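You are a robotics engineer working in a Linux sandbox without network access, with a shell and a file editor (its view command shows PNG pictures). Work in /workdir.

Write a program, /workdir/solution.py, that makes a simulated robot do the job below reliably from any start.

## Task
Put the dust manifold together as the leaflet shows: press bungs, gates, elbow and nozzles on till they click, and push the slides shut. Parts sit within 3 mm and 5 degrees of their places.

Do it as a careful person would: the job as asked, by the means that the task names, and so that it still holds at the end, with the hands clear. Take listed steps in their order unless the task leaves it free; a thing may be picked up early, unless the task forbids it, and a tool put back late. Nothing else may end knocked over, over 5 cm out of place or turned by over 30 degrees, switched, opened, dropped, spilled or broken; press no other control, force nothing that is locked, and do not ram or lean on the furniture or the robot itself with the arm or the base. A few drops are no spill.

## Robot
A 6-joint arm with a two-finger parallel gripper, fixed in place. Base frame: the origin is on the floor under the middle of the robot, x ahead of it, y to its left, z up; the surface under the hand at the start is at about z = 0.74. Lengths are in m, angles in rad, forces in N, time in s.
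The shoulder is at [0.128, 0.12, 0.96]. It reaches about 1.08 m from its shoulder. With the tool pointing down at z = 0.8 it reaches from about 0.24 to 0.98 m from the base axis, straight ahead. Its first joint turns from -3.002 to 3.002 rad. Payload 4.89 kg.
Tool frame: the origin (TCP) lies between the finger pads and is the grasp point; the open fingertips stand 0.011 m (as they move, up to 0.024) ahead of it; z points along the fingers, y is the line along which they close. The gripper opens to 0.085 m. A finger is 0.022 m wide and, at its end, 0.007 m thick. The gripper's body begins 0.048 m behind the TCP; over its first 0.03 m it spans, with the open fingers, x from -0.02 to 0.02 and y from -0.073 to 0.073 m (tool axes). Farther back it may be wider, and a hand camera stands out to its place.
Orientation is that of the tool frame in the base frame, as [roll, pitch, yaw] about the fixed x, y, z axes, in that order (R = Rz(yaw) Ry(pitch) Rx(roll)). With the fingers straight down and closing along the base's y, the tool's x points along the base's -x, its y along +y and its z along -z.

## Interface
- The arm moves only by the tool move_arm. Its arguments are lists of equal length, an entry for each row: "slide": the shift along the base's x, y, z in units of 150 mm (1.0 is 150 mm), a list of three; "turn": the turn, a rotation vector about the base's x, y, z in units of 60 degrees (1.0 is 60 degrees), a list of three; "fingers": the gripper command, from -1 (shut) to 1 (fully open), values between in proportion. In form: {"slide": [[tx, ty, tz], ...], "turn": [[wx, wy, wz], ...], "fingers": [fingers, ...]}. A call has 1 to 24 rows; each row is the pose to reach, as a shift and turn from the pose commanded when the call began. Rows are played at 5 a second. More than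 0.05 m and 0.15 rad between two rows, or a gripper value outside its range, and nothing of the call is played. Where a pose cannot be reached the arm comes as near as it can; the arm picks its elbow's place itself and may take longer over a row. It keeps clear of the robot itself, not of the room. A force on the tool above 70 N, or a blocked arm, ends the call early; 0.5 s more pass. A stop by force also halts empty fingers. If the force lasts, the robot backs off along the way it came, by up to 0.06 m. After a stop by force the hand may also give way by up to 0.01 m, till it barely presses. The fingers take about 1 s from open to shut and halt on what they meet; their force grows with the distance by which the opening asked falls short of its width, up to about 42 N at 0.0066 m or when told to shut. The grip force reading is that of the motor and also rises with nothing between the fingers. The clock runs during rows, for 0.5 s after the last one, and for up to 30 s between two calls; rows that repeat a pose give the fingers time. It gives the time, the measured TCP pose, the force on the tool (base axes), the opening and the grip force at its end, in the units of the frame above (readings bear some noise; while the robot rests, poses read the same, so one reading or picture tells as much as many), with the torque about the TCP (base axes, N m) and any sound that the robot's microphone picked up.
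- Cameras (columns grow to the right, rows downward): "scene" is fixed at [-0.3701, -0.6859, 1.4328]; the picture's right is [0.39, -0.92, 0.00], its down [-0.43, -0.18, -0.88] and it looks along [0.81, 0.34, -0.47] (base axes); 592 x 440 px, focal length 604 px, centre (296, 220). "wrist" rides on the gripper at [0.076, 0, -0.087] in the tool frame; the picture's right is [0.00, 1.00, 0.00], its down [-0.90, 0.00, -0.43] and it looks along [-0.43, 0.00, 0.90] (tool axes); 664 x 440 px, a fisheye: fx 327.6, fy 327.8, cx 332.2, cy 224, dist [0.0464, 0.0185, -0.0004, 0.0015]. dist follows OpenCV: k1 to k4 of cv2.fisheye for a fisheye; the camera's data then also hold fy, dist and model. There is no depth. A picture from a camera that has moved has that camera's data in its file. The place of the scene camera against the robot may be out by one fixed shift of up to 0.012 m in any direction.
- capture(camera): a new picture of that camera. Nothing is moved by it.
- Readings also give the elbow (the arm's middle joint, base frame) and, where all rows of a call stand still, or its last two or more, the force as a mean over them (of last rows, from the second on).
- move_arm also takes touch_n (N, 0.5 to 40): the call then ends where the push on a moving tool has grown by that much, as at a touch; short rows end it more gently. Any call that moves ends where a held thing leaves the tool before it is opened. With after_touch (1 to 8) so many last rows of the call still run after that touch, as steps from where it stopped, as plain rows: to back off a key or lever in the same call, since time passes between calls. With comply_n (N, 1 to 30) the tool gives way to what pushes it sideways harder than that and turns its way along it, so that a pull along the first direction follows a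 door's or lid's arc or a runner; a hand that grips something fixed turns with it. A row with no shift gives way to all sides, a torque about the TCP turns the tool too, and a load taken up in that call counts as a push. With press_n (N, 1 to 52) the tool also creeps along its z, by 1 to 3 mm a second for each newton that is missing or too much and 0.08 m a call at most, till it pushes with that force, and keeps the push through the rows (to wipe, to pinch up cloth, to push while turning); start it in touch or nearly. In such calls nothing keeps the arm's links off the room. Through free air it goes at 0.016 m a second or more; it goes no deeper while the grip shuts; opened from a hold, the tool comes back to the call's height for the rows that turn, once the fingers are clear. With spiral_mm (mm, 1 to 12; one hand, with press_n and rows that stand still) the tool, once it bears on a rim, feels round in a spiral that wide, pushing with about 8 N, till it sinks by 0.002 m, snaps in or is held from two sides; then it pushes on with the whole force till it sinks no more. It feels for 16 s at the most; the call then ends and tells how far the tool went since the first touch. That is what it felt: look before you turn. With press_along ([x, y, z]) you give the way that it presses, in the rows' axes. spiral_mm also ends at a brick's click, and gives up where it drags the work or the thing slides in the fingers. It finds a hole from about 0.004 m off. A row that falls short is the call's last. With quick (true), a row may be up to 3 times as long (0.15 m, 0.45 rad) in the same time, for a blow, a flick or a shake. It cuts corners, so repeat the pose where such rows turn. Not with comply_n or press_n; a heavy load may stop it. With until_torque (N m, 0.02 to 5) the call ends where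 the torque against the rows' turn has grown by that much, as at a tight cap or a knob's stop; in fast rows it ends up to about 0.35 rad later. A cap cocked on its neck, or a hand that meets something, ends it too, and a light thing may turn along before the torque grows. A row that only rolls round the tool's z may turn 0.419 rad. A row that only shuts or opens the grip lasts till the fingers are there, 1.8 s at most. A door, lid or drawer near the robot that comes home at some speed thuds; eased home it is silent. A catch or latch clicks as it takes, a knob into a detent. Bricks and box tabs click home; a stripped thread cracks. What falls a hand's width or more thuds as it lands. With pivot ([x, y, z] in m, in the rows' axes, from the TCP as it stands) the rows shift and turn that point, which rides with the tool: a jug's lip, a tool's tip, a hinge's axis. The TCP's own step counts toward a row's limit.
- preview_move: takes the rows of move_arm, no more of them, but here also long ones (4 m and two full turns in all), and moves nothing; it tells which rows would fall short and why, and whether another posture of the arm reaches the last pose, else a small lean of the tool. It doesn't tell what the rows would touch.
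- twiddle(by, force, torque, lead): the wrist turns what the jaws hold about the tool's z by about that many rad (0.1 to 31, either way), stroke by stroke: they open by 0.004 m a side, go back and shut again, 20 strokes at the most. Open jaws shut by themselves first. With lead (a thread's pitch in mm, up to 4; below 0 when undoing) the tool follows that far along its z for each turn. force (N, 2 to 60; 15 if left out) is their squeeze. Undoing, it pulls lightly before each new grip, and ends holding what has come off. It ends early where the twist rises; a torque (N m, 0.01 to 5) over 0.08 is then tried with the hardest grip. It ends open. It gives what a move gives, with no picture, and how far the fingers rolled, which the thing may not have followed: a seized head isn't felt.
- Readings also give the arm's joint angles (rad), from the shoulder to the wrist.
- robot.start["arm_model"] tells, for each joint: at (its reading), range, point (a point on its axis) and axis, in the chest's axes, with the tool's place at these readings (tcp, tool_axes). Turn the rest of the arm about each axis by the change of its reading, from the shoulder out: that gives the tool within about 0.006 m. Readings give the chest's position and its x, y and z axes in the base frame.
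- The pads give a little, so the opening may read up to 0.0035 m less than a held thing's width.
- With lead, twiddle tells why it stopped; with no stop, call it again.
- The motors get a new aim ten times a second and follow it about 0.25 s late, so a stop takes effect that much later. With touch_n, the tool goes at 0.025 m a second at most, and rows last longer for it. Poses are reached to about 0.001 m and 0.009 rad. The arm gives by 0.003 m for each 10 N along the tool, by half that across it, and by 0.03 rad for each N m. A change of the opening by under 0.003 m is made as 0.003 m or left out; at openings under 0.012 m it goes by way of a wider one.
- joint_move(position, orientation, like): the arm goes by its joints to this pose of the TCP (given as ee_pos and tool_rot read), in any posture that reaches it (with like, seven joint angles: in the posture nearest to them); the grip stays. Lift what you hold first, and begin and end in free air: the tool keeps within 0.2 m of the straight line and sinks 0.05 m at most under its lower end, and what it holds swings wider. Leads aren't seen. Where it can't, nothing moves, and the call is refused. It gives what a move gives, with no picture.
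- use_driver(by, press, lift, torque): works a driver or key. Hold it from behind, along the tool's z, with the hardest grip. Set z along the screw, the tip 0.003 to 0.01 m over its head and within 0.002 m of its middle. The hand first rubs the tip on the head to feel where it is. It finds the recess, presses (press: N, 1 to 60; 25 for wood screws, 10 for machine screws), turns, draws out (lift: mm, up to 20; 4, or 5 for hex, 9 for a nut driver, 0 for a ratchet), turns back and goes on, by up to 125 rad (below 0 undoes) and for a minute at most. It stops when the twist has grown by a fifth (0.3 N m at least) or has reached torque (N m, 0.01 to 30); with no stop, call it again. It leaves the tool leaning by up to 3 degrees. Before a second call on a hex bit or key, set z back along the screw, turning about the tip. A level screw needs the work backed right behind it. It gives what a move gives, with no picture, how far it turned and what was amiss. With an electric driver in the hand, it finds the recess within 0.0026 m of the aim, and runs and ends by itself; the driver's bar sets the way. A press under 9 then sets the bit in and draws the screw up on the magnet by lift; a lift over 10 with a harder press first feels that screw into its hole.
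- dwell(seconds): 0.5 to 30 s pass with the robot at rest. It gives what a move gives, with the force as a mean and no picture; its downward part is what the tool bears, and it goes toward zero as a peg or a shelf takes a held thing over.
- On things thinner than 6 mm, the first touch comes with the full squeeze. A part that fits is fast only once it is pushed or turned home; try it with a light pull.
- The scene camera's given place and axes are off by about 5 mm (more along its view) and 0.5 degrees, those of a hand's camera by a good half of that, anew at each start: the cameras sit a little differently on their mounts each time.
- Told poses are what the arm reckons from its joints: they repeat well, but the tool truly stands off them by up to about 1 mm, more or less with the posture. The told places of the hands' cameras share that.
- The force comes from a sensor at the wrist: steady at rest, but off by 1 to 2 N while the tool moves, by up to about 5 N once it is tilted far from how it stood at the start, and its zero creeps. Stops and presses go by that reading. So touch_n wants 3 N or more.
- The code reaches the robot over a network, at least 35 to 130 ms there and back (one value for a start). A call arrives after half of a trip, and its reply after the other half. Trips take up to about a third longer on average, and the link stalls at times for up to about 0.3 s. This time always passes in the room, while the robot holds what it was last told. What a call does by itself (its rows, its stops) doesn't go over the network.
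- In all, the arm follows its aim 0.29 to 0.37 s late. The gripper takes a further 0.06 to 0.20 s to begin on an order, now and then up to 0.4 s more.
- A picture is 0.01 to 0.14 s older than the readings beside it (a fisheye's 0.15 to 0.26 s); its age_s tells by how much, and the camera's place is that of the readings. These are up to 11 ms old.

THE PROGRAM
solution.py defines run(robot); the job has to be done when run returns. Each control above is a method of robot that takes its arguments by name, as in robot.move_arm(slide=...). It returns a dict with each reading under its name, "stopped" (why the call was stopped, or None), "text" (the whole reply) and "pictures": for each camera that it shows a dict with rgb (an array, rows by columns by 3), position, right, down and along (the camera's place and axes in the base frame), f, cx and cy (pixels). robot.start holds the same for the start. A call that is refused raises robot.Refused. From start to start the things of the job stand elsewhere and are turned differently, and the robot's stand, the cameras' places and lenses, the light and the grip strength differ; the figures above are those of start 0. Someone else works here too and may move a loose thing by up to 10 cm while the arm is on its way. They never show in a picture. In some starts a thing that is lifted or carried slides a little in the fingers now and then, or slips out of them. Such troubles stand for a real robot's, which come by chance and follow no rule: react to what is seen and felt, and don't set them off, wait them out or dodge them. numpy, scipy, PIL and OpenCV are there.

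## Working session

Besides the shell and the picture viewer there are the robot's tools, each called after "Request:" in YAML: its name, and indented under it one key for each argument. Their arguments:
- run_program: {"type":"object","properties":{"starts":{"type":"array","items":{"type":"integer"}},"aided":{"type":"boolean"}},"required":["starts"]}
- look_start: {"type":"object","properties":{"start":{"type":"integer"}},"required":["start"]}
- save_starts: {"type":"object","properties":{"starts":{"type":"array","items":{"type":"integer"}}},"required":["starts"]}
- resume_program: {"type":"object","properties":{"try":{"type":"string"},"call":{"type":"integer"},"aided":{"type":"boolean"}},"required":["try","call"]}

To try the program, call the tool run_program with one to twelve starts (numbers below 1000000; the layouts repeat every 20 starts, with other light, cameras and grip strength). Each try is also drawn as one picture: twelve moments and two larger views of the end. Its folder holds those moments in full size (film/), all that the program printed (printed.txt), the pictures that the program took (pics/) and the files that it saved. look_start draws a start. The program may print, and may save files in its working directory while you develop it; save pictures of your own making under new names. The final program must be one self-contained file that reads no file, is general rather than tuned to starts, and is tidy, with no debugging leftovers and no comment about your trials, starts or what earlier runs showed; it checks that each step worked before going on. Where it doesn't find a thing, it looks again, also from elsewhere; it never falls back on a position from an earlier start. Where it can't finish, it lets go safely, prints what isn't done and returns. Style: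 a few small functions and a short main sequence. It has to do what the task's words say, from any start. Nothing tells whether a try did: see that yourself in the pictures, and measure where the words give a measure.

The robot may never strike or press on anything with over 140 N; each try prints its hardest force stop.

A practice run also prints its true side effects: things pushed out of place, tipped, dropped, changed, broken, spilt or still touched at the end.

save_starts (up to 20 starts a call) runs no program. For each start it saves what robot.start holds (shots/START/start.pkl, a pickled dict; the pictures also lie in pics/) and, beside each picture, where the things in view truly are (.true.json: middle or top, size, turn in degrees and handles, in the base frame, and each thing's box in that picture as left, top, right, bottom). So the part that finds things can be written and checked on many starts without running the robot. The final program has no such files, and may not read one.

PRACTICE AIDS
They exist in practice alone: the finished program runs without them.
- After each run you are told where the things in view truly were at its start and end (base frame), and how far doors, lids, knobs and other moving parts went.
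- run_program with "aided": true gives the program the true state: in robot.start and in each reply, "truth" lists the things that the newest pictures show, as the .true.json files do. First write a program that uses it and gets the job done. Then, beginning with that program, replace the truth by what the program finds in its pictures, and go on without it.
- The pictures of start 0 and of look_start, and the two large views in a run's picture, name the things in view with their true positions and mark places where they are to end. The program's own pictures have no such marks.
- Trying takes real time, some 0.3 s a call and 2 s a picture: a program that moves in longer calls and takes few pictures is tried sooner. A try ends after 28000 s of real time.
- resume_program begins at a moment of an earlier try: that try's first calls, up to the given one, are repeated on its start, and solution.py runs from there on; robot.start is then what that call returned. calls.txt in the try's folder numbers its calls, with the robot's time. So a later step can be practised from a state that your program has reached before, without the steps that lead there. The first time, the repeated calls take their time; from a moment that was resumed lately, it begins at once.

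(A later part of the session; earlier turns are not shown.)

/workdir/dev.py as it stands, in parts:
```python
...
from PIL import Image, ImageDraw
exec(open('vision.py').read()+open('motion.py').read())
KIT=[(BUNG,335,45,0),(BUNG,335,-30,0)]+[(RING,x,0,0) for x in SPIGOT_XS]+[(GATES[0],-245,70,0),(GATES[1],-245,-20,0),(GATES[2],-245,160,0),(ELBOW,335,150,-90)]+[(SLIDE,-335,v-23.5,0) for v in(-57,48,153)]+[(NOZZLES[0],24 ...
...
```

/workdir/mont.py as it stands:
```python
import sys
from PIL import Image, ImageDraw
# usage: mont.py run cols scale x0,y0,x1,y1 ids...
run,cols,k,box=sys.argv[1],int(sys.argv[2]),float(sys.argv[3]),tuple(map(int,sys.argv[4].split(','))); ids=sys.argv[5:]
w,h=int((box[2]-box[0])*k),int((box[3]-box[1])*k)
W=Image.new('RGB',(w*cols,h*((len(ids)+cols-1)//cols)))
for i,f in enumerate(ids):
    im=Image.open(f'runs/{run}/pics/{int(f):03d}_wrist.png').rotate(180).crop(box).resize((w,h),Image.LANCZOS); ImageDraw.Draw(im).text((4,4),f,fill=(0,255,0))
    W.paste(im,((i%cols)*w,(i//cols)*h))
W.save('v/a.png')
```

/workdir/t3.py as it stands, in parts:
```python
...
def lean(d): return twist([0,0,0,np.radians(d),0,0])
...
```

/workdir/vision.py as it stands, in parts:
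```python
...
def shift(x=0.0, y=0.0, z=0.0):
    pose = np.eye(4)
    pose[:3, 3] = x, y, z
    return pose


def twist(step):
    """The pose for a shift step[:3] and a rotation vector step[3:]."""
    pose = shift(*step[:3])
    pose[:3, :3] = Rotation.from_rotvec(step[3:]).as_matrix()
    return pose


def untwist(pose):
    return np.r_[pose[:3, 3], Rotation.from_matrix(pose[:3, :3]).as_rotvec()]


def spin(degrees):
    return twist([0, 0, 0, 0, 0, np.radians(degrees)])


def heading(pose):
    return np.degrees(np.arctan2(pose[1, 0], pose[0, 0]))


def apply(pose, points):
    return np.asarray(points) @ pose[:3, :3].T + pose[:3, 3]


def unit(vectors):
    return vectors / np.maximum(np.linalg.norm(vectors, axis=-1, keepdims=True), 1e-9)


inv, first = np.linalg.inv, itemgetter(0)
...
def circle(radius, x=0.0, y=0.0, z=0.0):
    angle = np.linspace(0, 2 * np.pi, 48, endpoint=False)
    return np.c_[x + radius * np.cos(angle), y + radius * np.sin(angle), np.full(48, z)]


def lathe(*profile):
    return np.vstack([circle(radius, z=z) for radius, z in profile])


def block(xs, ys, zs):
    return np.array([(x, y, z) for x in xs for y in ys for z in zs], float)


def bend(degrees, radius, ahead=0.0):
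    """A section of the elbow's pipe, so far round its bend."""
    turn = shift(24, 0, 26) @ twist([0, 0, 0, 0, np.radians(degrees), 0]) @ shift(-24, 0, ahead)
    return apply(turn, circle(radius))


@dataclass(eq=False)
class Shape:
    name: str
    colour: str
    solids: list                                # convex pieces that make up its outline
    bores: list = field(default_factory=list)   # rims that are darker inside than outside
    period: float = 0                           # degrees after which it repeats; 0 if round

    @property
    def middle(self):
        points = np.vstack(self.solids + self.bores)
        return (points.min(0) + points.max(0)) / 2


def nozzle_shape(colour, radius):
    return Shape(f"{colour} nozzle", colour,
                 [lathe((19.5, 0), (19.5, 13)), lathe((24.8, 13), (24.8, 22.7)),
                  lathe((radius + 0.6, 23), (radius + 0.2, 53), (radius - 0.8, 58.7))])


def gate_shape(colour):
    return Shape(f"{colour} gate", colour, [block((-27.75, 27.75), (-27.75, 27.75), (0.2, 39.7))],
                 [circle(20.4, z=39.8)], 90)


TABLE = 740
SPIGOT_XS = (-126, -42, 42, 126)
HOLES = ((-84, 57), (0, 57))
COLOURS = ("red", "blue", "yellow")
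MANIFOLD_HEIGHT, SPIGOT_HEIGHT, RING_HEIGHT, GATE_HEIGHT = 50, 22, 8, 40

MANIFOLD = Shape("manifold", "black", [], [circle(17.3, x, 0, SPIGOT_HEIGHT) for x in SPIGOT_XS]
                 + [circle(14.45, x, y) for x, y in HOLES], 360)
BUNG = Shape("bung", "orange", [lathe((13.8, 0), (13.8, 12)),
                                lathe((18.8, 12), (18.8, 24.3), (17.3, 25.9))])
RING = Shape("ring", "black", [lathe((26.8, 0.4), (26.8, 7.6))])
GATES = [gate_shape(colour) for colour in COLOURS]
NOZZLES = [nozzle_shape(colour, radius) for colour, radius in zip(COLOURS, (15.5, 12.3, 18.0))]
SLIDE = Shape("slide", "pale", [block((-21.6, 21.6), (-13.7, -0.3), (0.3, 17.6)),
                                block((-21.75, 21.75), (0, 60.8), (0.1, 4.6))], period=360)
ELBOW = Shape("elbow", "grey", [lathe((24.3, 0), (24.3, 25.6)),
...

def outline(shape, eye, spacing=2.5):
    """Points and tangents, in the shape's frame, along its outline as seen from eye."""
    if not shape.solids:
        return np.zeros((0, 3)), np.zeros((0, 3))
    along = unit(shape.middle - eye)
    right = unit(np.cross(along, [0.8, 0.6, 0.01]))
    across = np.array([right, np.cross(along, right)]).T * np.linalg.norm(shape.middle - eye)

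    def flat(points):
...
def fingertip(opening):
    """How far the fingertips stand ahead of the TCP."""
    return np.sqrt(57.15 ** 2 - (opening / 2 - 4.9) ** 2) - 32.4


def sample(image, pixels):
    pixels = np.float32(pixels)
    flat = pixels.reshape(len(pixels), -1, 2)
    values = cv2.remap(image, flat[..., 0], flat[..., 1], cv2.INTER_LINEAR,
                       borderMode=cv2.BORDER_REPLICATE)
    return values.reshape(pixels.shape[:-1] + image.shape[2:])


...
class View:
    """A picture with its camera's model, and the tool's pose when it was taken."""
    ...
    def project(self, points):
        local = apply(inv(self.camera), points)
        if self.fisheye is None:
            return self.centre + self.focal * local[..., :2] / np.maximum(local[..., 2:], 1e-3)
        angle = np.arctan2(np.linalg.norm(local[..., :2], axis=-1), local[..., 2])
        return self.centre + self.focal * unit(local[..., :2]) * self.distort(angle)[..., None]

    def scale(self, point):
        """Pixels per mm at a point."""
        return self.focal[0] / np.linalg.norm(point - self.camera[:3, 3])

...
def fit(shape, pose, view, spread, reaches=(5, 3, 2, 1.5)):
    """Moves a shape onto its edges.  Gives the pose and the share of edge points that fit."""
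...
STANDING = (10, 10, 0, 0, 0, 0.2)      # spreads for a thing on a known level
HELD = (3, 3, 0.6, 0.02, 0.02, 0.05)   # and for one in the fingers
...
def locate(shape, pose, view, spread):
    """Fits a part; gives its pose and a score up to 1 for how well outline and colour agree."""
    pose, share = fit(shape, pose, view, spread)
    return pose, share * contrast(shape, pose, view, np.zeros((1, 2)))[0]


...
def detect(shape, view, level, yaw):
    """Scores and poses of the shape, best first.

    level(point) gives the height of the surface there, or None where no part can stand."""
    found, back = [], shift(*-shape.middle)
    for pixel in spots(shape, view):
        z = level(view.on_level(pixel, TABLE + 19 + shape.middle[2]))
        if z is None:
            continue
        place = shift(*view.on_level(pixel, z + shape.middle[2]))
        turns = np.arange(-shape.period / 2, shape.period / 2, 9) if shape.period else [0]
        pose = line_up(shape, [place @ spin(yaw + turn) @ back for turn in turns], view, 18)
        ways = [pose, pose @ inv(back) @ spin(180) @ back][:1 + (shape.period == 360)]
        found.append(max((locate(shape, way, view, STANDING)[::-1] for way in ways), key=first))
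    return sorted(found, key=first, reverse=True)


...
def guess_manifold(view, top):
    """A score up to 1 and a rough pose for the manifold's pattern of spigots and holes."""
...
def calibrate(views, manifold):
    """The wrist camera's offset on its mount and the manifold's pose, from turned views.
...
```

```bash
cd /workdir; python3 - <<'E'
s=open('vision.py').read()
a=s.index('@dataclass(eq=False)'); b=s.index('def outline')
s=s[:a]+'''@dataclass(eq=False)
class Shape:
    name: str
    colour: str
    solids: list                                # convex pieces that make up its outline
    bores: list = field(default_factory=list)   # rims that are darker inside than outside
    period: float = 0                           # degrees after which it repeats; 0 if round
    grip: np.ndarray = None                     # the fingertips' place; they close along its x
    width: float = 0                            # the opening at which they hold it

    @property
    def middle(self):
        points = np.vstack(self.solids + self.bores)
        return (points.min(0) + points.max(0)) / 2

    @property
    def height(self):
        return 2 * self.middle[2]


def nozzle_shape(colour, radius):
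    solids = [lathe((19.5, 0), (19.5, 13)), lathe((24.8, 13), (24.8, 22.7)),
              lathe((radius + 0.6, 23), (radius + 0.2, 53), (radius - 0.8, 58.7))]
    return Shape(f"{colour} nozzle", colour, solids, grip=shift(z=26), width=2 * radius + 1)


def gate_shape(colour):
    return Shape(f"{colour} gate", colour, [block((-27.75, 27.75), (-27.75, 27.75), (0.2, 39.7))],
                 [circle(20.4, z=39.8)], 90, shift(z=22), 56)


TABLE = 740
SPIGOT_XS = (-126, -42, 42, 126)
HOLES = ((-84, 57), (0, 57))
COLOURS = ("red", "blue", "yellow")
BOARD_HEIGHT, MANIFOLD_HEIGHT, SPIGOT_HEIGHT = 19, 50, 22

SPIGOT = Shape("spigot", "black", [], [circle(17.3, z=SPIGOT_HEIGHT)])
HOLE = Shape("hole", "black", [], [circle(14.45)])
MANIFOLD = Shape("manifold", "black", [], [SPIGOT.bores[0] + (x, 0, 0) for x in SPIGOT_XS]
                 + [HOLE.bores[0] + (x, y, 0) for x, y in HOLES], 360)
BUNG = Shape("bung", "orange",
             [lathe((13.8, 0), (13.8, 12)), lathe((18.8, 12), (18.8, 24.3), (17.3, 25.9))],
             grip=shift(z=15), width=38)
RING = Shape("ring", "black", [lathe((26.8, 0.4), (26.8, 7.6))], grip=shift(22, 0, 5), width=8.6)
GATES = [gate_shape(colour) for colour in COLOURS]
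NOZZLES = [nozzle_shape(colour, radius) for colour, radius in zip(COLOURS, (15.5, 12.3, 18.0))]
SLIDE = Shape("slide", "pale", [block((-21.6, 21.6), (-13.7, -0.3), (0.3, 17.6)),
                                block((-21.75, 21.75), (0, 60.8), (0.1, 4.6))],
              period=360, grip=shift(0, -13, 3), width=44)
ELBOW = Shape("elbow", "grey",
              [lathe((24.3, 0), (24.3, 25.6)), np.vstack([bend(90, 24.3, 0.7), bend(90, 24.3, 15.7)])]
              + [np.vstack([bend(a, 22), bend(a + 15, 22)]) for a in range(0, 90, 15)],
              period=360, grip=shift(z=14) @ spin(90), width=49)


'''+s[b:]
s=s.replace("TABLE + 19 +","TABLE + BOARD_HEIGHT +")
s=s.replace('''def heading(pose):''','''def lean(degrees):
    return twist([0, 0, 0, np.radians(degrees), 0, 0])


def gap(pose, other):
    return np.linalg.norm((pose - other)[:3, 3])


def at_height(pose, z):
    return shift(z=z - pose[2, 3]) @ pose


def heading(pose):''')
open('vision.py','w').write(s)
E
cat > motion.py <<'E'


# ------------------------------------------------------------------ the arm

SHOULDER, MOST_STRETCH = np.array([60, 0, 960]), 804


def hand_at(pose):
    """The tool pointing down at a frame's origin, fingers along its x, camera on its -y side."""
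    return pose @ np.array([[0, -1, 0, 0], [-1, 0, 0, 0], [0, 0, -1, 0], [0, 0, 0, 1.0]])


def stretch(tool):
    """The length that upper arm and forearm span for a pose of the tool; 817 when straight."""
    wrist = tool[:3, 3] - 242 * tool[:3, 2] - SHOULDER
    bearing = np.arctan2(wrist[1], wrist[0]) - np.arcsin(134 / np.linalg.norm(wrist[:2]))
    side = np.array([-np.sin(bearing), np.cos(bearing), 0])
    return np.linalg.norm(wrist - 134 * side - 100 * unit(np.cross(tool[:3, 2], side)))


def within_reach(tool, pivot=None):
    """The pose, leant back toward the robot about a pivot as far as the arm's reach asks."""
    pivot = (tool if pivot is None else pivot)[:3, 3]
    axis = unit(np.cross(pivot - SHOULDER, [0, 0, 1]))
    for angle in np.arange(0, 0.8, 0.01):
        pose = shift(*pivot) @ twist(np.r_[0, 0, 0, angle * axis]) @ shift(*-pivot) @ tool
        if stretch(pose) < MOST_STRETCH:
            break
    return pose


def looking_at(pose, distance):
    """The tool's pose whose camera sees a frame's origin from so far above, clear of the fingers."""
    return within_reach(hand_at(pose @ shift(0, 76 - 0.17 * distance, distance - 87)), pose)


class Trouble(Exception):
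    """A step did not go as it should."""


class Arm:
    """Moves to absolute poses, keeping track of the pose last commanded."""

    def __init__(self, robot):
        self.robot, self.heard = robot, ""
        self.read(robot.start)
        self.aim, self.asked = self.pose, self.opening
        self.mount, self.wood = np.eye(4), None

    def read(self, reply):
        self.pose = shift(*np.multiply(reply["ee_pos"], 1000))
        self.pose[:3, :3] = Rotation.from_euler("xyz", reply["tool_rot"]).as_matrix()
        self.opening = reply["grip_width"] * 1000
        self.force = np.array(reply.get("mean force", reply["force"]))
        self.heard += str(reply.get("heard", ""))
        self.stopped = reply["stopped"]

    def play(self, poses, **options):
        """One call of move_arm; tells whether it ran to its end."""
        start = self.aim
        turns = [Rotation.from_matrix(pose[:3, :3] @ start[:3, :3].T).as_rotvec() for pose in poses]
        reply = self.robot.move_arm(
            slide=[((pose - start)[:3, 3] / 150).tolist() for pose in poses],
            turn=[(turn / np.radians(60)).tolist() for turn in turns],
            fingers=[float(np.clip(self.asked / 42.5 - 1, -1, 1))] * len(poses), **options)
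        self.read(reply)
        self.aim = poses[-1]
        if "row's line" in reply["text"]:
            way = unit((poses[-1] - start)[:3, 3])
            self.aim = shift(*way * (way @ (self.pose - poses[-1])[:3, 3])) @ poses[-1]
        elif self.stopped or "spiral_mm" in options or (
                np.linalg.norm(self.force) < 5 and gap(self.pose, self.aim) > 4):
            self.aim = self.pose
        trace(self, poses, options, reply)  # DEV
        return not self.stopped

    def move(self, goal, opening=None, step=35, rest=0, **options):
        """Goes straight to a pose, by step mm a row; tells whether nothing stopped it."""
        self.asked = self.asked if opening is None else opening
        start = self.aim
        way = (goal - start)[:3, 3]
        turn = Rotation.from_matrix(goal[:3, :3] @ start[:3, :3].T).as_rotvec()
        count = int(max(np.linalg.norm(way) / step, np.linalg.norm(turn) / 0.13)) + 1
        poses = []
        for share in np.arange(1, count + 1) / count:
            pose = twist(np.r_[0, 0, 0, turn * share]) @ start
            pose[:3, 3] = start[:3, 3] + way * share
            poses.append(pose)
        poses += [goal] * rest
        return all(self.play(poses[i:i + 24], **options) for i in range(0, len(poses), 24))

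    def go(self, goal, opening=None, **options):
        """A move through what should be free air."""
        if not self.move(goal, opening, **options):
            raise Trouble(f"the arm was stopped: {self.stopped}")

    def settle(self, goal):
        """Goes to a pose and takes out what the readings show it is off by."""
        self.go(goal, step=20, rest=1)
        if gap(self.pose, goal) < 3:
            self.go(goal @ inv(self.pose) @ self.aim, rest=1)

    def feel(self, way, force, step=2):
        """Shifts the tool till it pushes with a force; tells whether it met anything."""
        return not self.move(shift(*way) @ self.aim, step=step, touch_n=force)

    def fingers(self, opening):
        self.move(self.aim, opening, rest=2)

    def rise(self, height):
        if self.aim[2, 3] < height - 1:
            self.go(within_reach(at_height(self.aim, height)), step=20)

    def travel(self, goal, height, opening=None):
        """Goes up to a height of the TCP and across, to a pose or to above it."""
        self.rise(height)
        self.go(within_reach(at_height(goal, max(height, goal[2, 3]))), opening, rest=1)

    def look(self):
        picture = self.robot.capture(camera="wrist")["pictures"]["wrist"]
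        keep(self, picture)  # DEV
        return View(picture, self.pose, self.opening, self.mount, self.wood)


# ------------------------------------------------------------------ finding the manifold

def scan_poses(hint):
    """High poses, tilted outward, from which to search the table; those facing the hint first."""
    toward = np.degrees(np.arctan2(hint[1, 3], hint[0, 3]))
    bearings = sorted(range(-75, 50, 25), key=lambda bearing: abs(bearing - toward))
    return [hand_at(spin(bearing) @ shift(reach, 0, TABLE + 360) @ spin(-90) @ lean(tilt))
            for reach, tilt in ((560, 20), (450, 0)) for bearing in bearings]


def find_manifold(arm):
    """The manifold's rough pose, confirmed from straight above it."""
    top = TABLE + BOARD_HEIGHT + MANIFOLD_HEIGHT
    pictures = arm.robot.start["pictures"]
    guess = max(guess_manifold(View(pictures["scene"]), top),
                guess_manifold(View(pictures["wrist"], arm.pose, arm.opening), top), key=first)
    for pose in [None] + scan_poses(guess[1]):
        if pose is not None:
            arm.travel(pose, pose[2, 3], 85)
            guess = guess_manifold(arm.look(), top)
        if guess[0] > (0.8 if pose is None else 0.6):
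            arm.travel(looking_at(guess[1], 340), arm.aim[2, 3], 85)
            view = arm.look()
            manifold, share = fit(MANIFOLD, guess_manifold(view, top)[1], view,
                                  (10, 10, 10, 0, 0, 0.1), (9, 6, 4, 3, 2))
            if share > 0.7:
                return manifold
    raise Trouble("the manifold is nowhere to be seen")


def measure_manifold(arm, manifold):
    """Feels the manifold's height, and calibrates the wrist camera on its spigots and holes."""
    views = []
    for yaw in (80, -80, 0):
        arm.go(looking_at(manifold @ shift(0, 20) @ spin(yaw), 230), 85, rest=2)
        views.append(arm.look())
    bare = hand_at(manifold @ shift(84, 55, fingertip(20)))
    arm.go(shift(z=50) @ bare, 20)
    arm.go(shift(z=16) @ bare)
    if arm.feel((0, 0, -30), 4):
        manifold = at_height(manifold, arm.pose[2, 3] - fingertip(arm.opening))
    arm.go(shift(z=50) @ bare)
    arm.mount, manifold, share = calibrate(views, manifold)
    if share < 0.7:
        raise Trouble("the pictures of the manifold do not agree")
    wood = apply(manifold, [(x, y, 0) for x in range(-150, 151, 10) for y in (30, 78)])
    arm.wood = np.median(sample(views[-1].chroma, views[-1].project(wood)), 0)
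    return manifold
E
cat > job.py <<'E'


# ------------------------------------------------------------------ the bench

GOOD = 0.38     # the score from which a part counts as seen


class Bench:
    """What is known of the manifold and of the parts round it."""

    def __init__(self, arm, manifold):
        self.arm, self.manifold = arm, manifold
        self.views, self.taken = [], []
        self.skyline = manifold[2, 3] - MANIFOLD_HEIGHT + ELBOW.height + 10

    def level(self, point):
        """The height of board or table at a point; None on the manifold and off the bench."""
        x, y, _ = apply(inv(self.manifold), point)
        if abs(x) < 185 and -45 < y < 100 or abs(x) > 480 or not -260 < y < 170:
            return None
        on_board = abs(x) < 390 and -206 < y < 114
        return self.manifold[2, 3] - MANIFOLD_HEIGHT - (0 if on_board else BOARD_HEIGHT)

    def loose(self, shape, view):
        """Scores and poses of the loose parts of a shape in a view."""
        def level(point):
            return self.level(point) if view.scale(point) > 0.7 else None
        yaw = heading(self.manifold @ inv(shape.grip))
        return [entry for entry in detect(shape, view, level, yaw) if entry[0] > GOOD]

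    def survey(self, y):
        self.views, self.taken = [], []
        for x in (-280, 0, 280):
            self.arm.travel(looking_at(self.manifold @ shift(x, y, -MANIFOLD_HEIGHT), 330),
                            self.skyline + 40, 85)
            self.views.append(self.arm.look())

    def find(self, shape):
        """Where the nearest loose part of a shape stands; looks round again if none is known."""
        for y in (None, -70, 20, -160):
            if y is not None:
                self.survey(y)
            found = [(score, pose) for view in self.views for score, pose in self.loose(shape, view)
                     if all(gap(pose @ shift(*shape.middle), gone) > 35 for gone in self.taken)]
            log('find', shape.name, [(round(s, 2), self.local(p)) for s, p in found])  # DEV
            if found:
                best = max(found, key=first)[0]
                return min((pose for score, pose in found if score > 0.75 * best),
                           key=lambda pose: gap(pose, shift(*SHOULDER)))
        raise Trouble(f"no loose {shape.name} is to be seen")

    def local(self, pose):  # DEV
        return show(inv(self.manifold) @ pose)  # DEV


# ------------------------------------------------------------------ picking up

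def grasp_for(shape, pose):
    """The tool's pose in a part's frame, and whether it has to lean to reach the part."""
    for tilt in (0, 20, 25, 30, 35, 40, 45):
        tips = shape.grip
        if tilt and shape is SLIDE:     # across the handle's diagonal, which gains reach
            tips = shift(0, -7, 3 + 11 * np.sin(np.radians(tilt))) @ spin(18) @ shift(y=3)
        grasp = hand_at(tips @ lean(tilt) @ shift(z=fingertip(shape.width)))
        if stretch(pose @ grasp) < MOST_STRETCH:
            return grasp, tilt > 0
    raise Trouble(f"the {shape.name} is out of reach")


def gape(shape):
    return 20 if shape is RING else shape.width + 20


def hover_over(bench, shape):
    """Brings the open hand over a loose part and gives the part's pose as seen from there."""
    arm, pose = bench.arm, bench.find(shape)
    for _ in range(6):
        hand = pose @ grasp_for(shape, pose)[0]
        arm.travel(hand, bench.skyline + 25, 85 if shape is RING else gape(shape))
        near = [seen for _, seen in bench.loose(shape, arm.look()) if gap(seen, pose) < 70]
        log('hover', shape.name, [bench.local(p) for p in near])  # DEV
        if not near:
            bench.views = []
            pose = bench.find(shape)
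            continue
        before, pose = pose, min(near, key=lambda seen: gap(seen, pose))
        if gap(before, pose) < 8:
            return pose
    raise Trouble(f"the {shape.name} is not where it was seen")


def pick_up(bench, shape):
    """Grips a loose part; gives its pose in the tool's frame and whether the tool leans."""
    arm, pose = bench.arm, hover_over(bench, shape)
    grasp, leaning = grasp_for(shape, pose)
    over = shape.height - shape.grip[2, 3] + (20 if leaning else 10)
    arm.go(within_reach(shift(z=max(over, 30)) @ pose @ grasp), rest=1)
    pose, score = locate(shape, pose, arm.look(), STANDING)
    log('near', bench.local(pose), round(score, 2), leaning)  # DEV
    if score < GOOD:
        raise Trouble(f"the {shape.name} has moved")
    arm.asked = gape(shape)
    arm.settle(shift(z=over) @ pose @ grasp)
    if shape is RING:
        pinch_ring(arm, pose @ grasp)
    elif arm.feel((0, 0, -over), 6, step=4):
        raise Trouble(f"the fingers met something at the {shape.name}")
    else:
        arm.fingers(0)
    if not -3 < arm.opening - shape.width < 4:
        raise Trouble(f"the fingers missed the {shape.name}")
    bench.taken.append(pose @ shift(*shape.middle))
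    held = inv(arm.pose) @ pose
    held[1, 3] = inv(grasp)[1, 3]
    return held, leaning


def pinch_ring(arm, hand):
    """Takes a ring by its wall, with the fingertips resting on what lies inside it."""
    if not arm.feel((0, 0, hand[2, 3] - 8 - arm.aim[2, 3]), 4) or arm.pose[2, 3] > hand[2, 3] + 2:
        raise Trouble("the fingers did not come down beside the ring")
    arm.move(shift(z=-2) @ arm.aim, 13, rest=2)
    arm.fingers(7)


def carry_height(bench, shape):
    return bench.skyline + shape.grip[2, 3] + fingertip(shape.width)


def in_hand(arm, shape, held):
    """The part's pose in the tool's frame, as the wrist camera sees it now."""
    if abs(arm.opening - shape.width) < 4:
        view = arm.look()
        pose, share = fit(shape, arm.pose @ held, view, HELD, (9, 6, 4, 3, 2, 1.5))
        log('held', show(inv(arm.pose @ held) @ pose), round(share, 2))  # DEV
        if share > 0.45:
            return inv(arm.pose) @ pose
    raise Trouble(f"the {shape.name} is not in the fingers as it should be")


def set_down(bench, shape, held):
    """Stands the held part on a bare place of the board, in front of the manifold."""
    arm = bench.arm
    for x in (-168, -84, 0, 84, 168):
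        place = bench.manifold @ shift(x, -162, -MANIFOLD_HEIGHT) @ shift(0, -shape.middle[1])
        hand = place @ inv(held)
        arm.travel(hand, carry_height(bench, shape))
        if arm.feel((0, 0, -150), 4, step=5) and arm.pose[2, 3] < hand[2, 3] + 4:
            break
    arm.fingers(gape(shape))
    bench.views, bench.taken = [], []
    arm.travel(looking_at(place, 240), bench.skyline + 40, gape(shape))
    bench.views = [arm.look()]


# ------------------------------------------------------------------ fitting parts

@dataclass
class Step:
    part: Shape
    seat: Shape             # what it goes on or into
    seat_at: np.ndarray     # in the manifold's frame
    part_at: np.ndarray     # in the seat's frame
    fitter: object


def sight_seat(bench, step):
    """Looks past the held part at its seat; gives the pose that the part is to have."""
    arm, seat = bench.arm, bench.manifold @ step.seat_at
    facing = spin(heading(step.part.grip))
    arm.travel(hand_at(seat @ facing @ shift(70, 25)), carry_height(bench, step.part))
    seen, share = fit(step.seat, seat, arm.look(), STANDING, (9, 6, 4, 3, 2, 1.5))
    log('seat', show(inv(seat) @ seen), round(share, 2))  # DEV
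    if share < 0.5:
        raise Trouble(f"the {step.seat.name} is not where it should be")
    return seen @ step.part_at


def bring(bench, shape, held, pose):
    """Holds the part at a pose, allowing for how it sits in the fingers."""
    arm = bench.arm
    arm.travel(pose @ inv(held), carry_height(bench, shape))
    arm.go(shift(z=4) @ pose @ inv(held), step=20, rest=1)
    held = in_hand(arm, shape, held)
    arm.settle(pose @ inv(held))
    return held


def press_on(bench, shape, held, home):
    """Lowers a push fit into its seat and presses till it clicks."""
    arm = bench.arm
    held = bring(bench, shape, held, shift(z=19) @ home)
    arm.heard = ""
    arm.feel((0, 0, -25), 6)
    log('bears', show(inv(home) @ arm.pose @ held))  # DEV
    if (arm.pose @ held - home)[2, 3] > 6:
        arm.play([arm.aim] * 3, press_n=10, spiral_mm=4)
        log('spiral', show(inv(home) @ arm.pose @ held))  # DEV
    for force in (30, 40):
        if "snap" not in arm.heard:
            arm.feel((0, 0, -28), force)
            log('pressed', show(inv(home) @ arm.pose @ held))  # DEV
    if "snap" not in arm.heard:
        raise Trouble(f"the {shape.name} did not click")
    arm.fingers(shape.width + 12)


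def lay_ring(bench, shape, held, home):
    """Lowers the ring round its spigot till the inner finger rests on that, and lets go."""
    arm = bench.arm
    held = bring(bench, shape, held, shift(z=SPIGOT_HEIGHT + 4) @ home)
    arm.feel((0, 0, -14), 3, step=1)
    log('bears', show(inv(home) @ arm.pose @ held))  # DEV
    arm.fingers(20)


def push_in(bench, shape, held, home):
    """Feeds a slide into its slot and pushes it shut."""
    arm, way = bench.arm, home[:3, 1]
    held = bring(bench, shape, held, home @ shift(y=-67))
    arm.feel(15 * way, 4, step=1)
    log('entered', show(inv(home) @ arm.pose @ held))  # DEV
    if (inv(home) @ arm.pose @ held)[1, 3] < -57:
        arm.play([arm.aim] * 3, press_n=8, spiral_mm=3, press_along=way.tolist())
        log('spiral', show(inv(home) @ arm.pose @ held))  # DEV
    arm.feel(70 * way, 12, step=3)
    log('pushed', show(inv(home) @ arm.pose @ held))  # DEV
    arm.fingers(shape.width + 12)


def check(bench, shape, home):
    """Lifts the hand off a fitted part and looks whether that sits as it should."""
    arm = bench.arm
    bench.skyline = max(bench.skyline, home[2, 3] + shape.height + 10)
    arm.rise(bench.skyline + 25)
    arm.travel(looking_at(home @ shift(*shape.middle) @ spin(heading(shape.grip)), 190), 0, 85)
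    seen, share = fit(shape, home, arm.look(), STANDING)
    log('check', show(inv(home) @ seen), round(share, 2))  # DEV


def fit_part(bench, step):
    held, leaning = pick_up(bench, step.part)
    if leaning:
        set_down(bench, step.part, held)
        held, leaning = pick_up(bench, step.part)
    home = sight_seat(bench, step)
    step.fitter(bench, step.part, held, home)
    check(bench, step.part, home)


def leaflet():
    """The steps, in the leaflet's order."""
    spigots = [shift(x) for x in SPIGOT_XS]
    gates = [(gate, spigot @ shift(z=8)) for gate, spigot in zip(GATES, spigots)]
    return ([Step(BUNG, HOLE, shift(*at), shift(z=-12), press_on) for at in HOLES]
            + [Step(RING, SPIGOT, at, shift(), lay_ring) for at in spigots]
            + [Step(part, SPIGOT, at, shift(z=8), press_on)
               for part, at in zip(GATES + [ELBOW], spigots)]
            + [Step(SLIDE, *gate, shift(0, -28, 17.2), push_in) for gate in gates]
            + [Step(part, *gate, shift(z=27), press_on) for part, gate in zip(NOZZLES, gates)])


def run(robot):
    arm = Arm(robot)
    bench = Bench(arm, measure_manifold(arm, find_manifold(arm)))
    for step in leaflet():
        log('=====', step.part.name)  # DEV
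        try:
            fit_part(bench, step)
        except Trouble as trouble:
            print("TROUBLE", trouble)
            arm.look()
            return
E
cat > devlog.py <<'E'


# DEV-ONLY BELOW
import pickle, os
CALLS = [0]
def show(p):
    u = untwist(p)
    return "[%.1f %.1f %.1f | %.1f %.1f %.1f]" % (*u[:3], *np.degrees(u[3:]))
def log(*a):
    with open('log.txt', 'a') as f: print(*a, file=f)
def trace(arm, poses, options, reply):
    CALLS[0] += 1
    log('   #%d t%.0f n%d' % (CALLS[0], reply['time'], len(poses)), np.round(arm.pose[:3, 3], 1), 'off', np.round((arm.pose - arm.aim)[:3, 3], 1), 'F', np.round(arm.force, 1),
        'w%.1f/%.0f g%.0f s%.0f' % (arm.opening, arm.asked, reply['gripper_force'], stretch(arm.pose)), options or '', reply.get('heard', ''), (arm.stopped or '')[:110],
        reply['text'][:300] if 'spiral_mm' in options or 'short' in reply['text'] else '')
def keep(arm, picture):
    CALLS[0] += 1
    n = len([f for f in os.listdir('.') if f.startswith('k_')]) + 1
    log('   #%d pic %d' % (CALLS[0], n))
    pickle.dump(({k: v for k, v in picture.items() if k != 'rgb'}, arm.pose, arm.opening, arm.mount, arm.wood), open('k_%03d.pkl' % n, 'wb'))
E
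cat vision.py motion.py job.py devlog.py > solution.py; python3 -c "import solution"
```

```text
(no output)
```

Request:
run_program:
  starts: [1]

```text
start 1: the program ran to its end; ended at 45 s after 28 calls; force stops 0; side effects: none; picture: runs/012_start1/film.png
truly, at the start (base frame, m): sealing ring middle [0.683, -0.123, 0.763], turned -135.0 degrees; sealing ring middle [0.624, -0.183, 0.763], turned -135.0 degrees; sealing ring middle [0.564, -0.242, 0.763], turned -135.0 degrees; sealing ring middle [0.505, -0.301, 0.763], turned -135.0 degrees; gate slide middle [0.939, -0.084, 0.768], turned -135.0 degrees; gate slide middle [0.865, -0.01, 0.768], turned -135.0 degrees; gate slide middle [0.791, 0.065, 0.768], turned -135.0 degrees; red gate middle [0.817, -0.089, 0.779], turned -135.0 degrees; red hose nozzle middle [0.534, -0.499, 0.789], turned -135.0 degrees; blue gate middle [0.753, -0.025, 0.779], turned -135.0 degrees; blue hose nozzle middle [0.477, -0.442, 0.789], turned -135.0 degrees; yellow gate middle [0.88, -0.152, 0.779], turned -135.0 degrees; yellow hose nozzle middle [0.421, -0.385, 0.789], turned -135.0 degrees; pipe elbow middle [0.458, -0.55, 0.797], turned 135.0 degrees; bung middle [0.389, -0.481, 0.772], turned -135.0 degrees; bung middle [0.336, -0.428, 0.772], turned -135.0 degrees
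truly, at the end (base frame, m): sealing ring middle [0.683, -0.123, 0.763], turned -135.0 degrees; sealing ring middle [0.624, -0.183, 0.763], turned -135.0 degrees; sealing ring middle [0.564, -0.242, 0.763], turned -135.0 degrees; sealing ring middle [0.505, -0.301, 0.763], turned -135.0 degrees; gate slide middle [0.939, -0.084, 0.768], turned -135.0 degrees; gate slide middle [0.865, -0.01, 0.768], turned -135.0 degrees; gate slide middle [0.791, 0.065, 0.768], turned -135.0 degrees; red gate middle [0.817, -0.089, 0.779], turned -135.0 degrees; red hose nozzle middle [0.534, -0.499, 0.789], turned -135.0 degrees; blue gate middle [0.753, -0.025, 0.779], turned -135.0 degrees; blue hose nozzle middle [0.477, -0.442, 0.789], turned -135.0 degrees; yellow gate middle [0.88, -0.152, 0.779], turned -135.0 degrees; yellow hose nozzle middle [0.421, -0.385, 0.789], turned -135.0 degrees; pipe elbow middle [0.458, -0.55, 0.797], turned 135.0 degrees; bung middle [0.389, -0.481, 0.772], turned -135.0 degrees; bung middle [0.335, -0.428, 0.772], turned -155.0 degrees
TROUBLE the arm was stopped: stopped in row 5: the held thing left the tool; the commanded pose is now the measured one
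```

```bash
cd /workdir; cat runs/012_start1/log.txt; ls runs/012_start1/pics; python3 mont.py 012_start1 2 1 0,0,664,440 8 9 10 11
```

```text
   #1 t4 n8 [ 672.2 -298.5 1062. ] off [0. 0. 0.] F [-0.6  0.  -0.3] w85.1/85 g0 s665    
   #2 pic 1
   #3 t8 n14 [ 706.  -275.6  953.9] off [-0.  -0.1 -0.4] F [-0.1 -0.1  0.2] w85.1/85 g0 s636    
   #4 pic 2
   #5 t14 n24 [ 654.9 -327.4  954.4] off [ 0.3 -0.5  0.1] F [0.2 0.  0.1] w85.1/85 g0 s613    
   #6 pic 3
   #7 t17 n13 [ 701.4 -323.1  954.6] off [-0.5 -0.3  0.3] F [-0.4 -0.2  0.2] w85.1/85 g0 s651    
   #8 pic 4
   #9 t19 n4 [ 641.1 -381.1  885.4] off [-0.  -0.3 -0.4] F [-0.1  0.3  0.3] w20.0/20 g0 s605    
   #10 t20 n1 [ 641.  -381.   851.6] off [-0.1 -0.2 -0.2] F [ 0.4 -0.2  0.3] w20.0/20 g0 s597    
   #11 t23 n16 [ 641.1 -381.1  834. ] off [-0.  -0.3  0. ] F [ 0.3 -0.2  0.4] w20.0/20 g0 s593 {'touch_n': 4}  stopped in row 12: the force on the tool changed by as much as was asked; the commanded pose now lies on the r 
   #12 t24 n2 [ 640.9 -380.9  885.7] off [-0.2 -0.1 -0.1] F [-0.4  0.1 -0.5] w20.0/20 g0 s605    
===== bung
find bung []
   #13 t28 n13 [ 824.8  -47.1 1002.2] off [ 0.2  0.4 -0.3] F [-0.5 -0.2 -0.2] w84.8/85 g0 s713    
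   #14 pic 5
   #15 t31 n10 [ 626.3 -245.3 1002.8] off [-0.2 -0.   0.3] F [ 0.1 -0.1  0.3] w84.8/85 g0 s577    
   #16 pic 6
   #17 t34 n10 [ 428.2 -442.9 1002.3] off [-0.2  0.2 -0.2] F [ 0.1 -0.1  0. ] w84.8/85 g0 s540    
   #18 pic 7
find bung [(np.float64(0.92), '[336.7 -125.9 -50.0 | 0.0 0.0 -0.0]'), (np.float64(0.8), '[335.7 -125.9 -50.0 | 0.0 0.0 -0.0]'), (np.float64(0.78), '[335.7 -51.1 -50.0 | 0.0 0.0 -0.0]')]
   #19 t36 n6 [ 335.2 -428.6  869. ] off [-0.1  0.3  0.2] F [ 0.  -0.3  0.2] w57.9/58 g0 s419    
   #20 pic 8
hover bung ['[334.9 -125.7 -50.0 | 0.0 0.0 -0.0]']
   #21 t37 n3 [ 336.5 -428.5  827.4] off [ 0.5 -0.1 -0.1] F [-0.5 -0.2  0.6] w57.9/58 g0 s406    
   #22 pic 9
near [335.0 -125.7 -50.0 | 0.0 0.0 -0.0] 0.73 False
   #23 t38 n2 [ 336.5 -428.4  818.3] off [ 0.5  0.1 -0.1] F [0.  0.2 0.7] w57.9/58 g0 s404    
   #24 t40 n2 [ 336.5 -428.4  818.3] off [ 0.9  0.1 -0.1] F [-0.1  0.   0.6] w57.9/58 g0 s404    
   #25 t41 n6 [ 335.7 -428.7  797.1] off [ 0.1 -0.2 -0.4] F [-0.1  0.2  0.5] w57.9/58 g0 s399 {'touch_n': 6}   
   #26 t43 n3 [ 335.8 -428.7  797.3] off [ 0.2 -0.2 -0.2] F [-0.  -0.   0.4] w38.1/0 g40 s399    
   #27 t45 n5 [ 335.5 -428.2  882. ] off [0. 0. 0.] F [-0.1 -0.3 -0.3] w22.7/0 g2 s424   stopped in row 5: the held thing left the tool; the commanded pose is now the measured one 
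   #28 pic 10
000_scene.json
000_scene.png
000_wrist.json
000_wrist.png
002_wrist.json
002_wrist.png
005_wrist.json
005_wrist.png
008_wrist.json
008_wrist.png
010_wrist.json
010_wrist.png
018_wrist.json
018_wrist.png
020_wrist.json
020_wrist.png
023_wrist.json
023_wrist.png
025_wrist.json
025_wrist.png
027_wrist.json
027_wrist.png
035_wrist.json
035_wrist.pngTraceback (most recent call last):
  File "/workdir/mont.py", line 8, in <module>
    im=Image.open(f'runs/{run}/pics/{int(f):03d}_wrist.png').rotate(180).crop(box).resize((w,h),Image.LANCZOS); ImageDraw.Draw(im).text((4,4),f,fill=(0,255,0))
       ~~~~~~~~~~^^^^^^^^^^^^^^^^^^^^^^^^^^^^^^^^^^^^^^^^^^^
    fp = builtins.open(filename, "rb")
FileNotFoundError: [Errno 2] No such file or directory: 'runs/012_start1/pics/009_wrist.png'
```

```bash
cd /workdir; cat runs/012_start1/calls.txt | tr '\n' ';'; python3 mont.py 012_start1 2 1 0,0,664,440 23 25 27 35
```

```text
1 4.0 s move_arm;2 4.1 s capture;3 8.3 s move_arm;4 8.4 s capture;5 13.9 s move_arm;6 14.0 s capture;7 17.3 s move_arm;8 17.4 s capture;9 19.0 s move_arm;10 19.9 s move_arm;11 22.9 s move_arm;12 24.0 s move_arm;13 27.9 s move_arm;14 28.0 s capture;15 30.7 s move_arm;16 30.8 s capture;17 33.5 s move_arm;18 33.6 s capture;19 35.8 s move_arm;20 35.8 s capture;21 37.3 s move_arm;22 37.3 s capture;23 38.5 s move_arm;24 39.6 s move_arm;25 41.4 s move_arm;26 43.3 s move_arm;27 44.9 s move_arm;28 45.0 s capture;
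```

View /workdir/v/a.png

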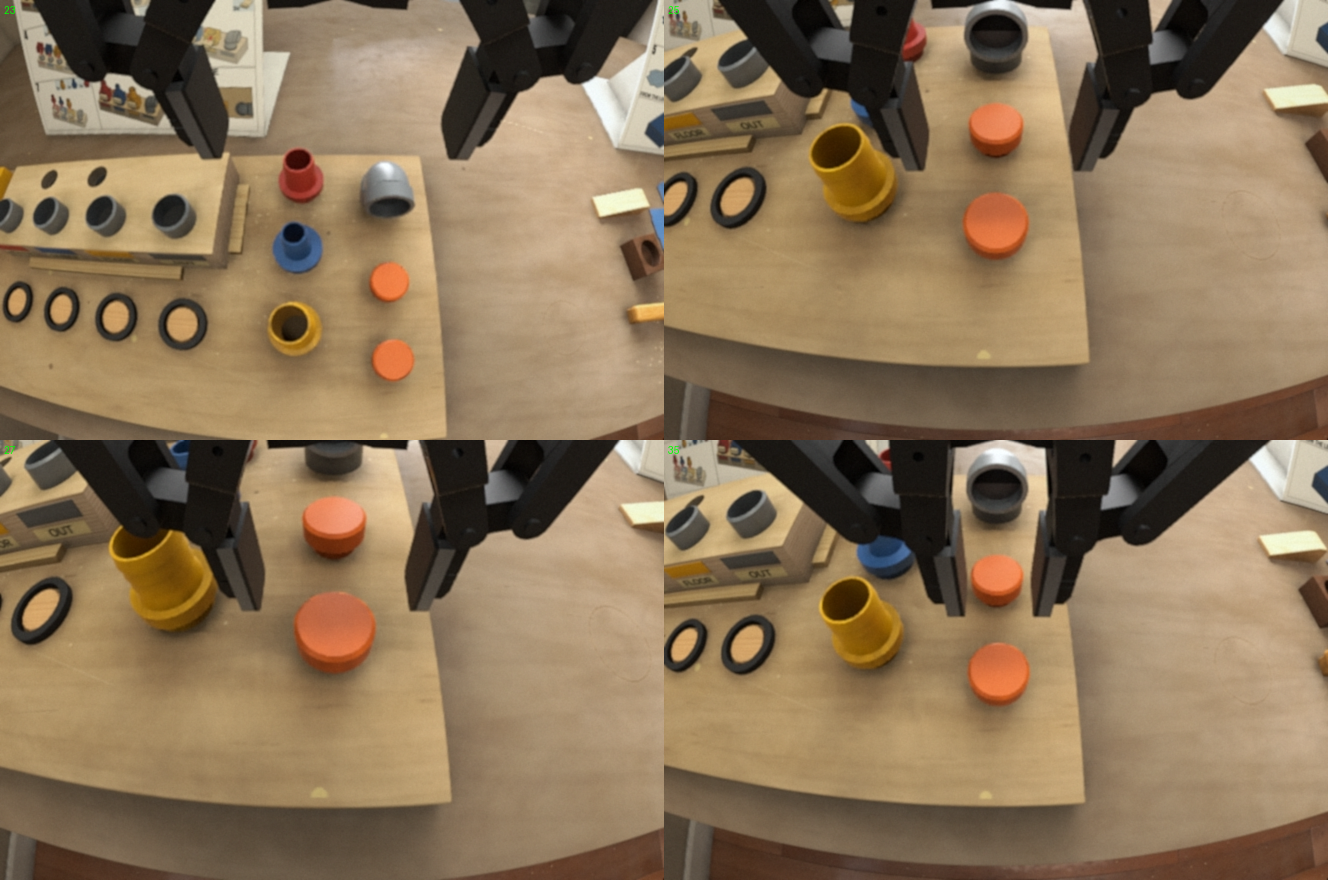

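```bash
cd /workdir; python3 - <<'E'
s=open('job.py').read()
a=s.index('def fit_part'); b=s.index('def leaflet')
s=s[:a]+'''def fit_part(bench, step):
    for attempt in range(4):
        held = None
        try:
            held, leaning = pick_up(bench, step.part)
            if leaning:
                set_down(bench, step.part, held)
                held, leaning = pick_up(bench, step.part)
            home = sight_seat(bench, step)
            step.fitter(bench, step.part, held, home)
            check(bench, step.part, home)
            return True
        except Trouble as trouble:
            print("TROUBLE", step.part.name, trouble)
            log("TROUBLE", trouble)
            arm = bench.arm
            arm.look()
            if held is not None and abs(arm.opening - step.part.width) < 3 and "left" not in str(trouble):
                return False
            arm.fingers(gape(step.part))
            bench.views = []
    return False


'''+s[b:]
a=s.index('        try:\n            fit_part(bench, step)')
s=s[:a]+'''        if not fit_part(bench, step):
            return
'''
open('job.py','w').write(s)
E
cat > mk.sh <<'E'
cd /workdir; cat vision.py motion.py job.py devlog.py > solution.py; python3 -c "import solution"
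E
sh mk.sh
```

```text
(no output)
```

Request:
run_program:
  starts: [1]

```text
start 1: the program ran to its end; ended at 543 s after 368 calls; force stops 0; side effects: none; picture: runs/013_start1/film.png
truly, at the start (base frame, m): sealing ring middle [0.683, -0.123, 0.763], turned -135.0 degrees; sealing ring middle [0.624, -0.183, 0.763], turned -135.0 degrees; sealing ring middle [0.564, -0.242, 0.763], turned -135.0 degrees; sealing ring middle [0.505, -0.301, 0.763], turned -135.0 degrees; gate slide middle [0.939, -0.084, 0.768], turned -135.0 degrees; gate slide middle [0.865, -0.01, 0.768], turned -135.0 degrees; gate slide middle [0.791, 0.065, 0.768], turned -135.0 degrees; red gate middle [0.817, -0.089, 0.779], turned -135.0 degrees; red hose nozzle middle [0.534, -0.499, 0.789], turned -135.0 degrees; blue gate middle [0.753, -0.025, 0.779], turned -135.0 degrees; blue hose nozzle middle [0.477, -0.442, 0.789], turned -135.0 degrees; yellow gate middle [0.88, -0.152, 0.779], turned -135.0 degrees; yellow hose nozzle middle [0.421, -0.385, 0.789], turned -135.0 degrees; pipe elbow middle [0.458, -0.55, 0.797], turned 135.0 degrees; bung middle [0.389, -0.481, 0.772], turned -135.0 degrees; bung middle [0.336, -0.428, 0.772], turned -135.0 degrees
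truly, at the end (base frame, m): sealing ring middle [0.633, -0.31, 0.813], turned -138.0 degrees; sealing ring middle [0.575, -0.37, 0.813], turned -136.0 degrees; sealing ring middle [0.693, -0.25, 0.813], turned -139.0 degrees; sealing ring middle [0.752, -0.192, 0.813], turned -136.0 degrees; gate slide middle [0.939, -0.084, 0.768], turned -135.0 degrees; gate slide middle [0.688, -0.246, 0.844], turned -135.0 degrees; gate slide middle [0.748, -0.186, 0.845], turned -135.0 degrees; red gate middle [0.753, -0.191, 0.839], turned -135.0 degrees; red hose nozzle middle [0.534, -0.499, 0.789], turned -135.0 degrees; blue gate middle [0.693, -0.251, 0.838], turned -135.0 degrees; blue hose nozzle middle [0.477, -0.442, 0.789], turned -135.0 degrees; yellow gate middle [0.634, -0.31, 0.838], turned -135.0 degrees; yellow hose nozzle middle [0.421, -0.386, 0.789], turned -135.0 degrees; pipe elbow middle [0.569, -0.375, 0.855], turned -135.0 degrees; bung middle [0.763, -0.261, 0.811], turned -135.0 degrees; manifold box middle [0.68, -0.297, 0.795], turned -135.0 degrees
TROUBLE ring the arm was stopped: stopped in row 3: the held thing left the tool; the commanded pose is now the measured one
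TROUBLE blue gate the arm was stopped: stopped in row 5: the held thing left the tool; the commanded pose is now the measured one
TROUBLE slide the slide has moved
TROUBLE slide the slide has moved
TROUBLE slide the slide has moved
TROUBLE slide the slide has moved
```

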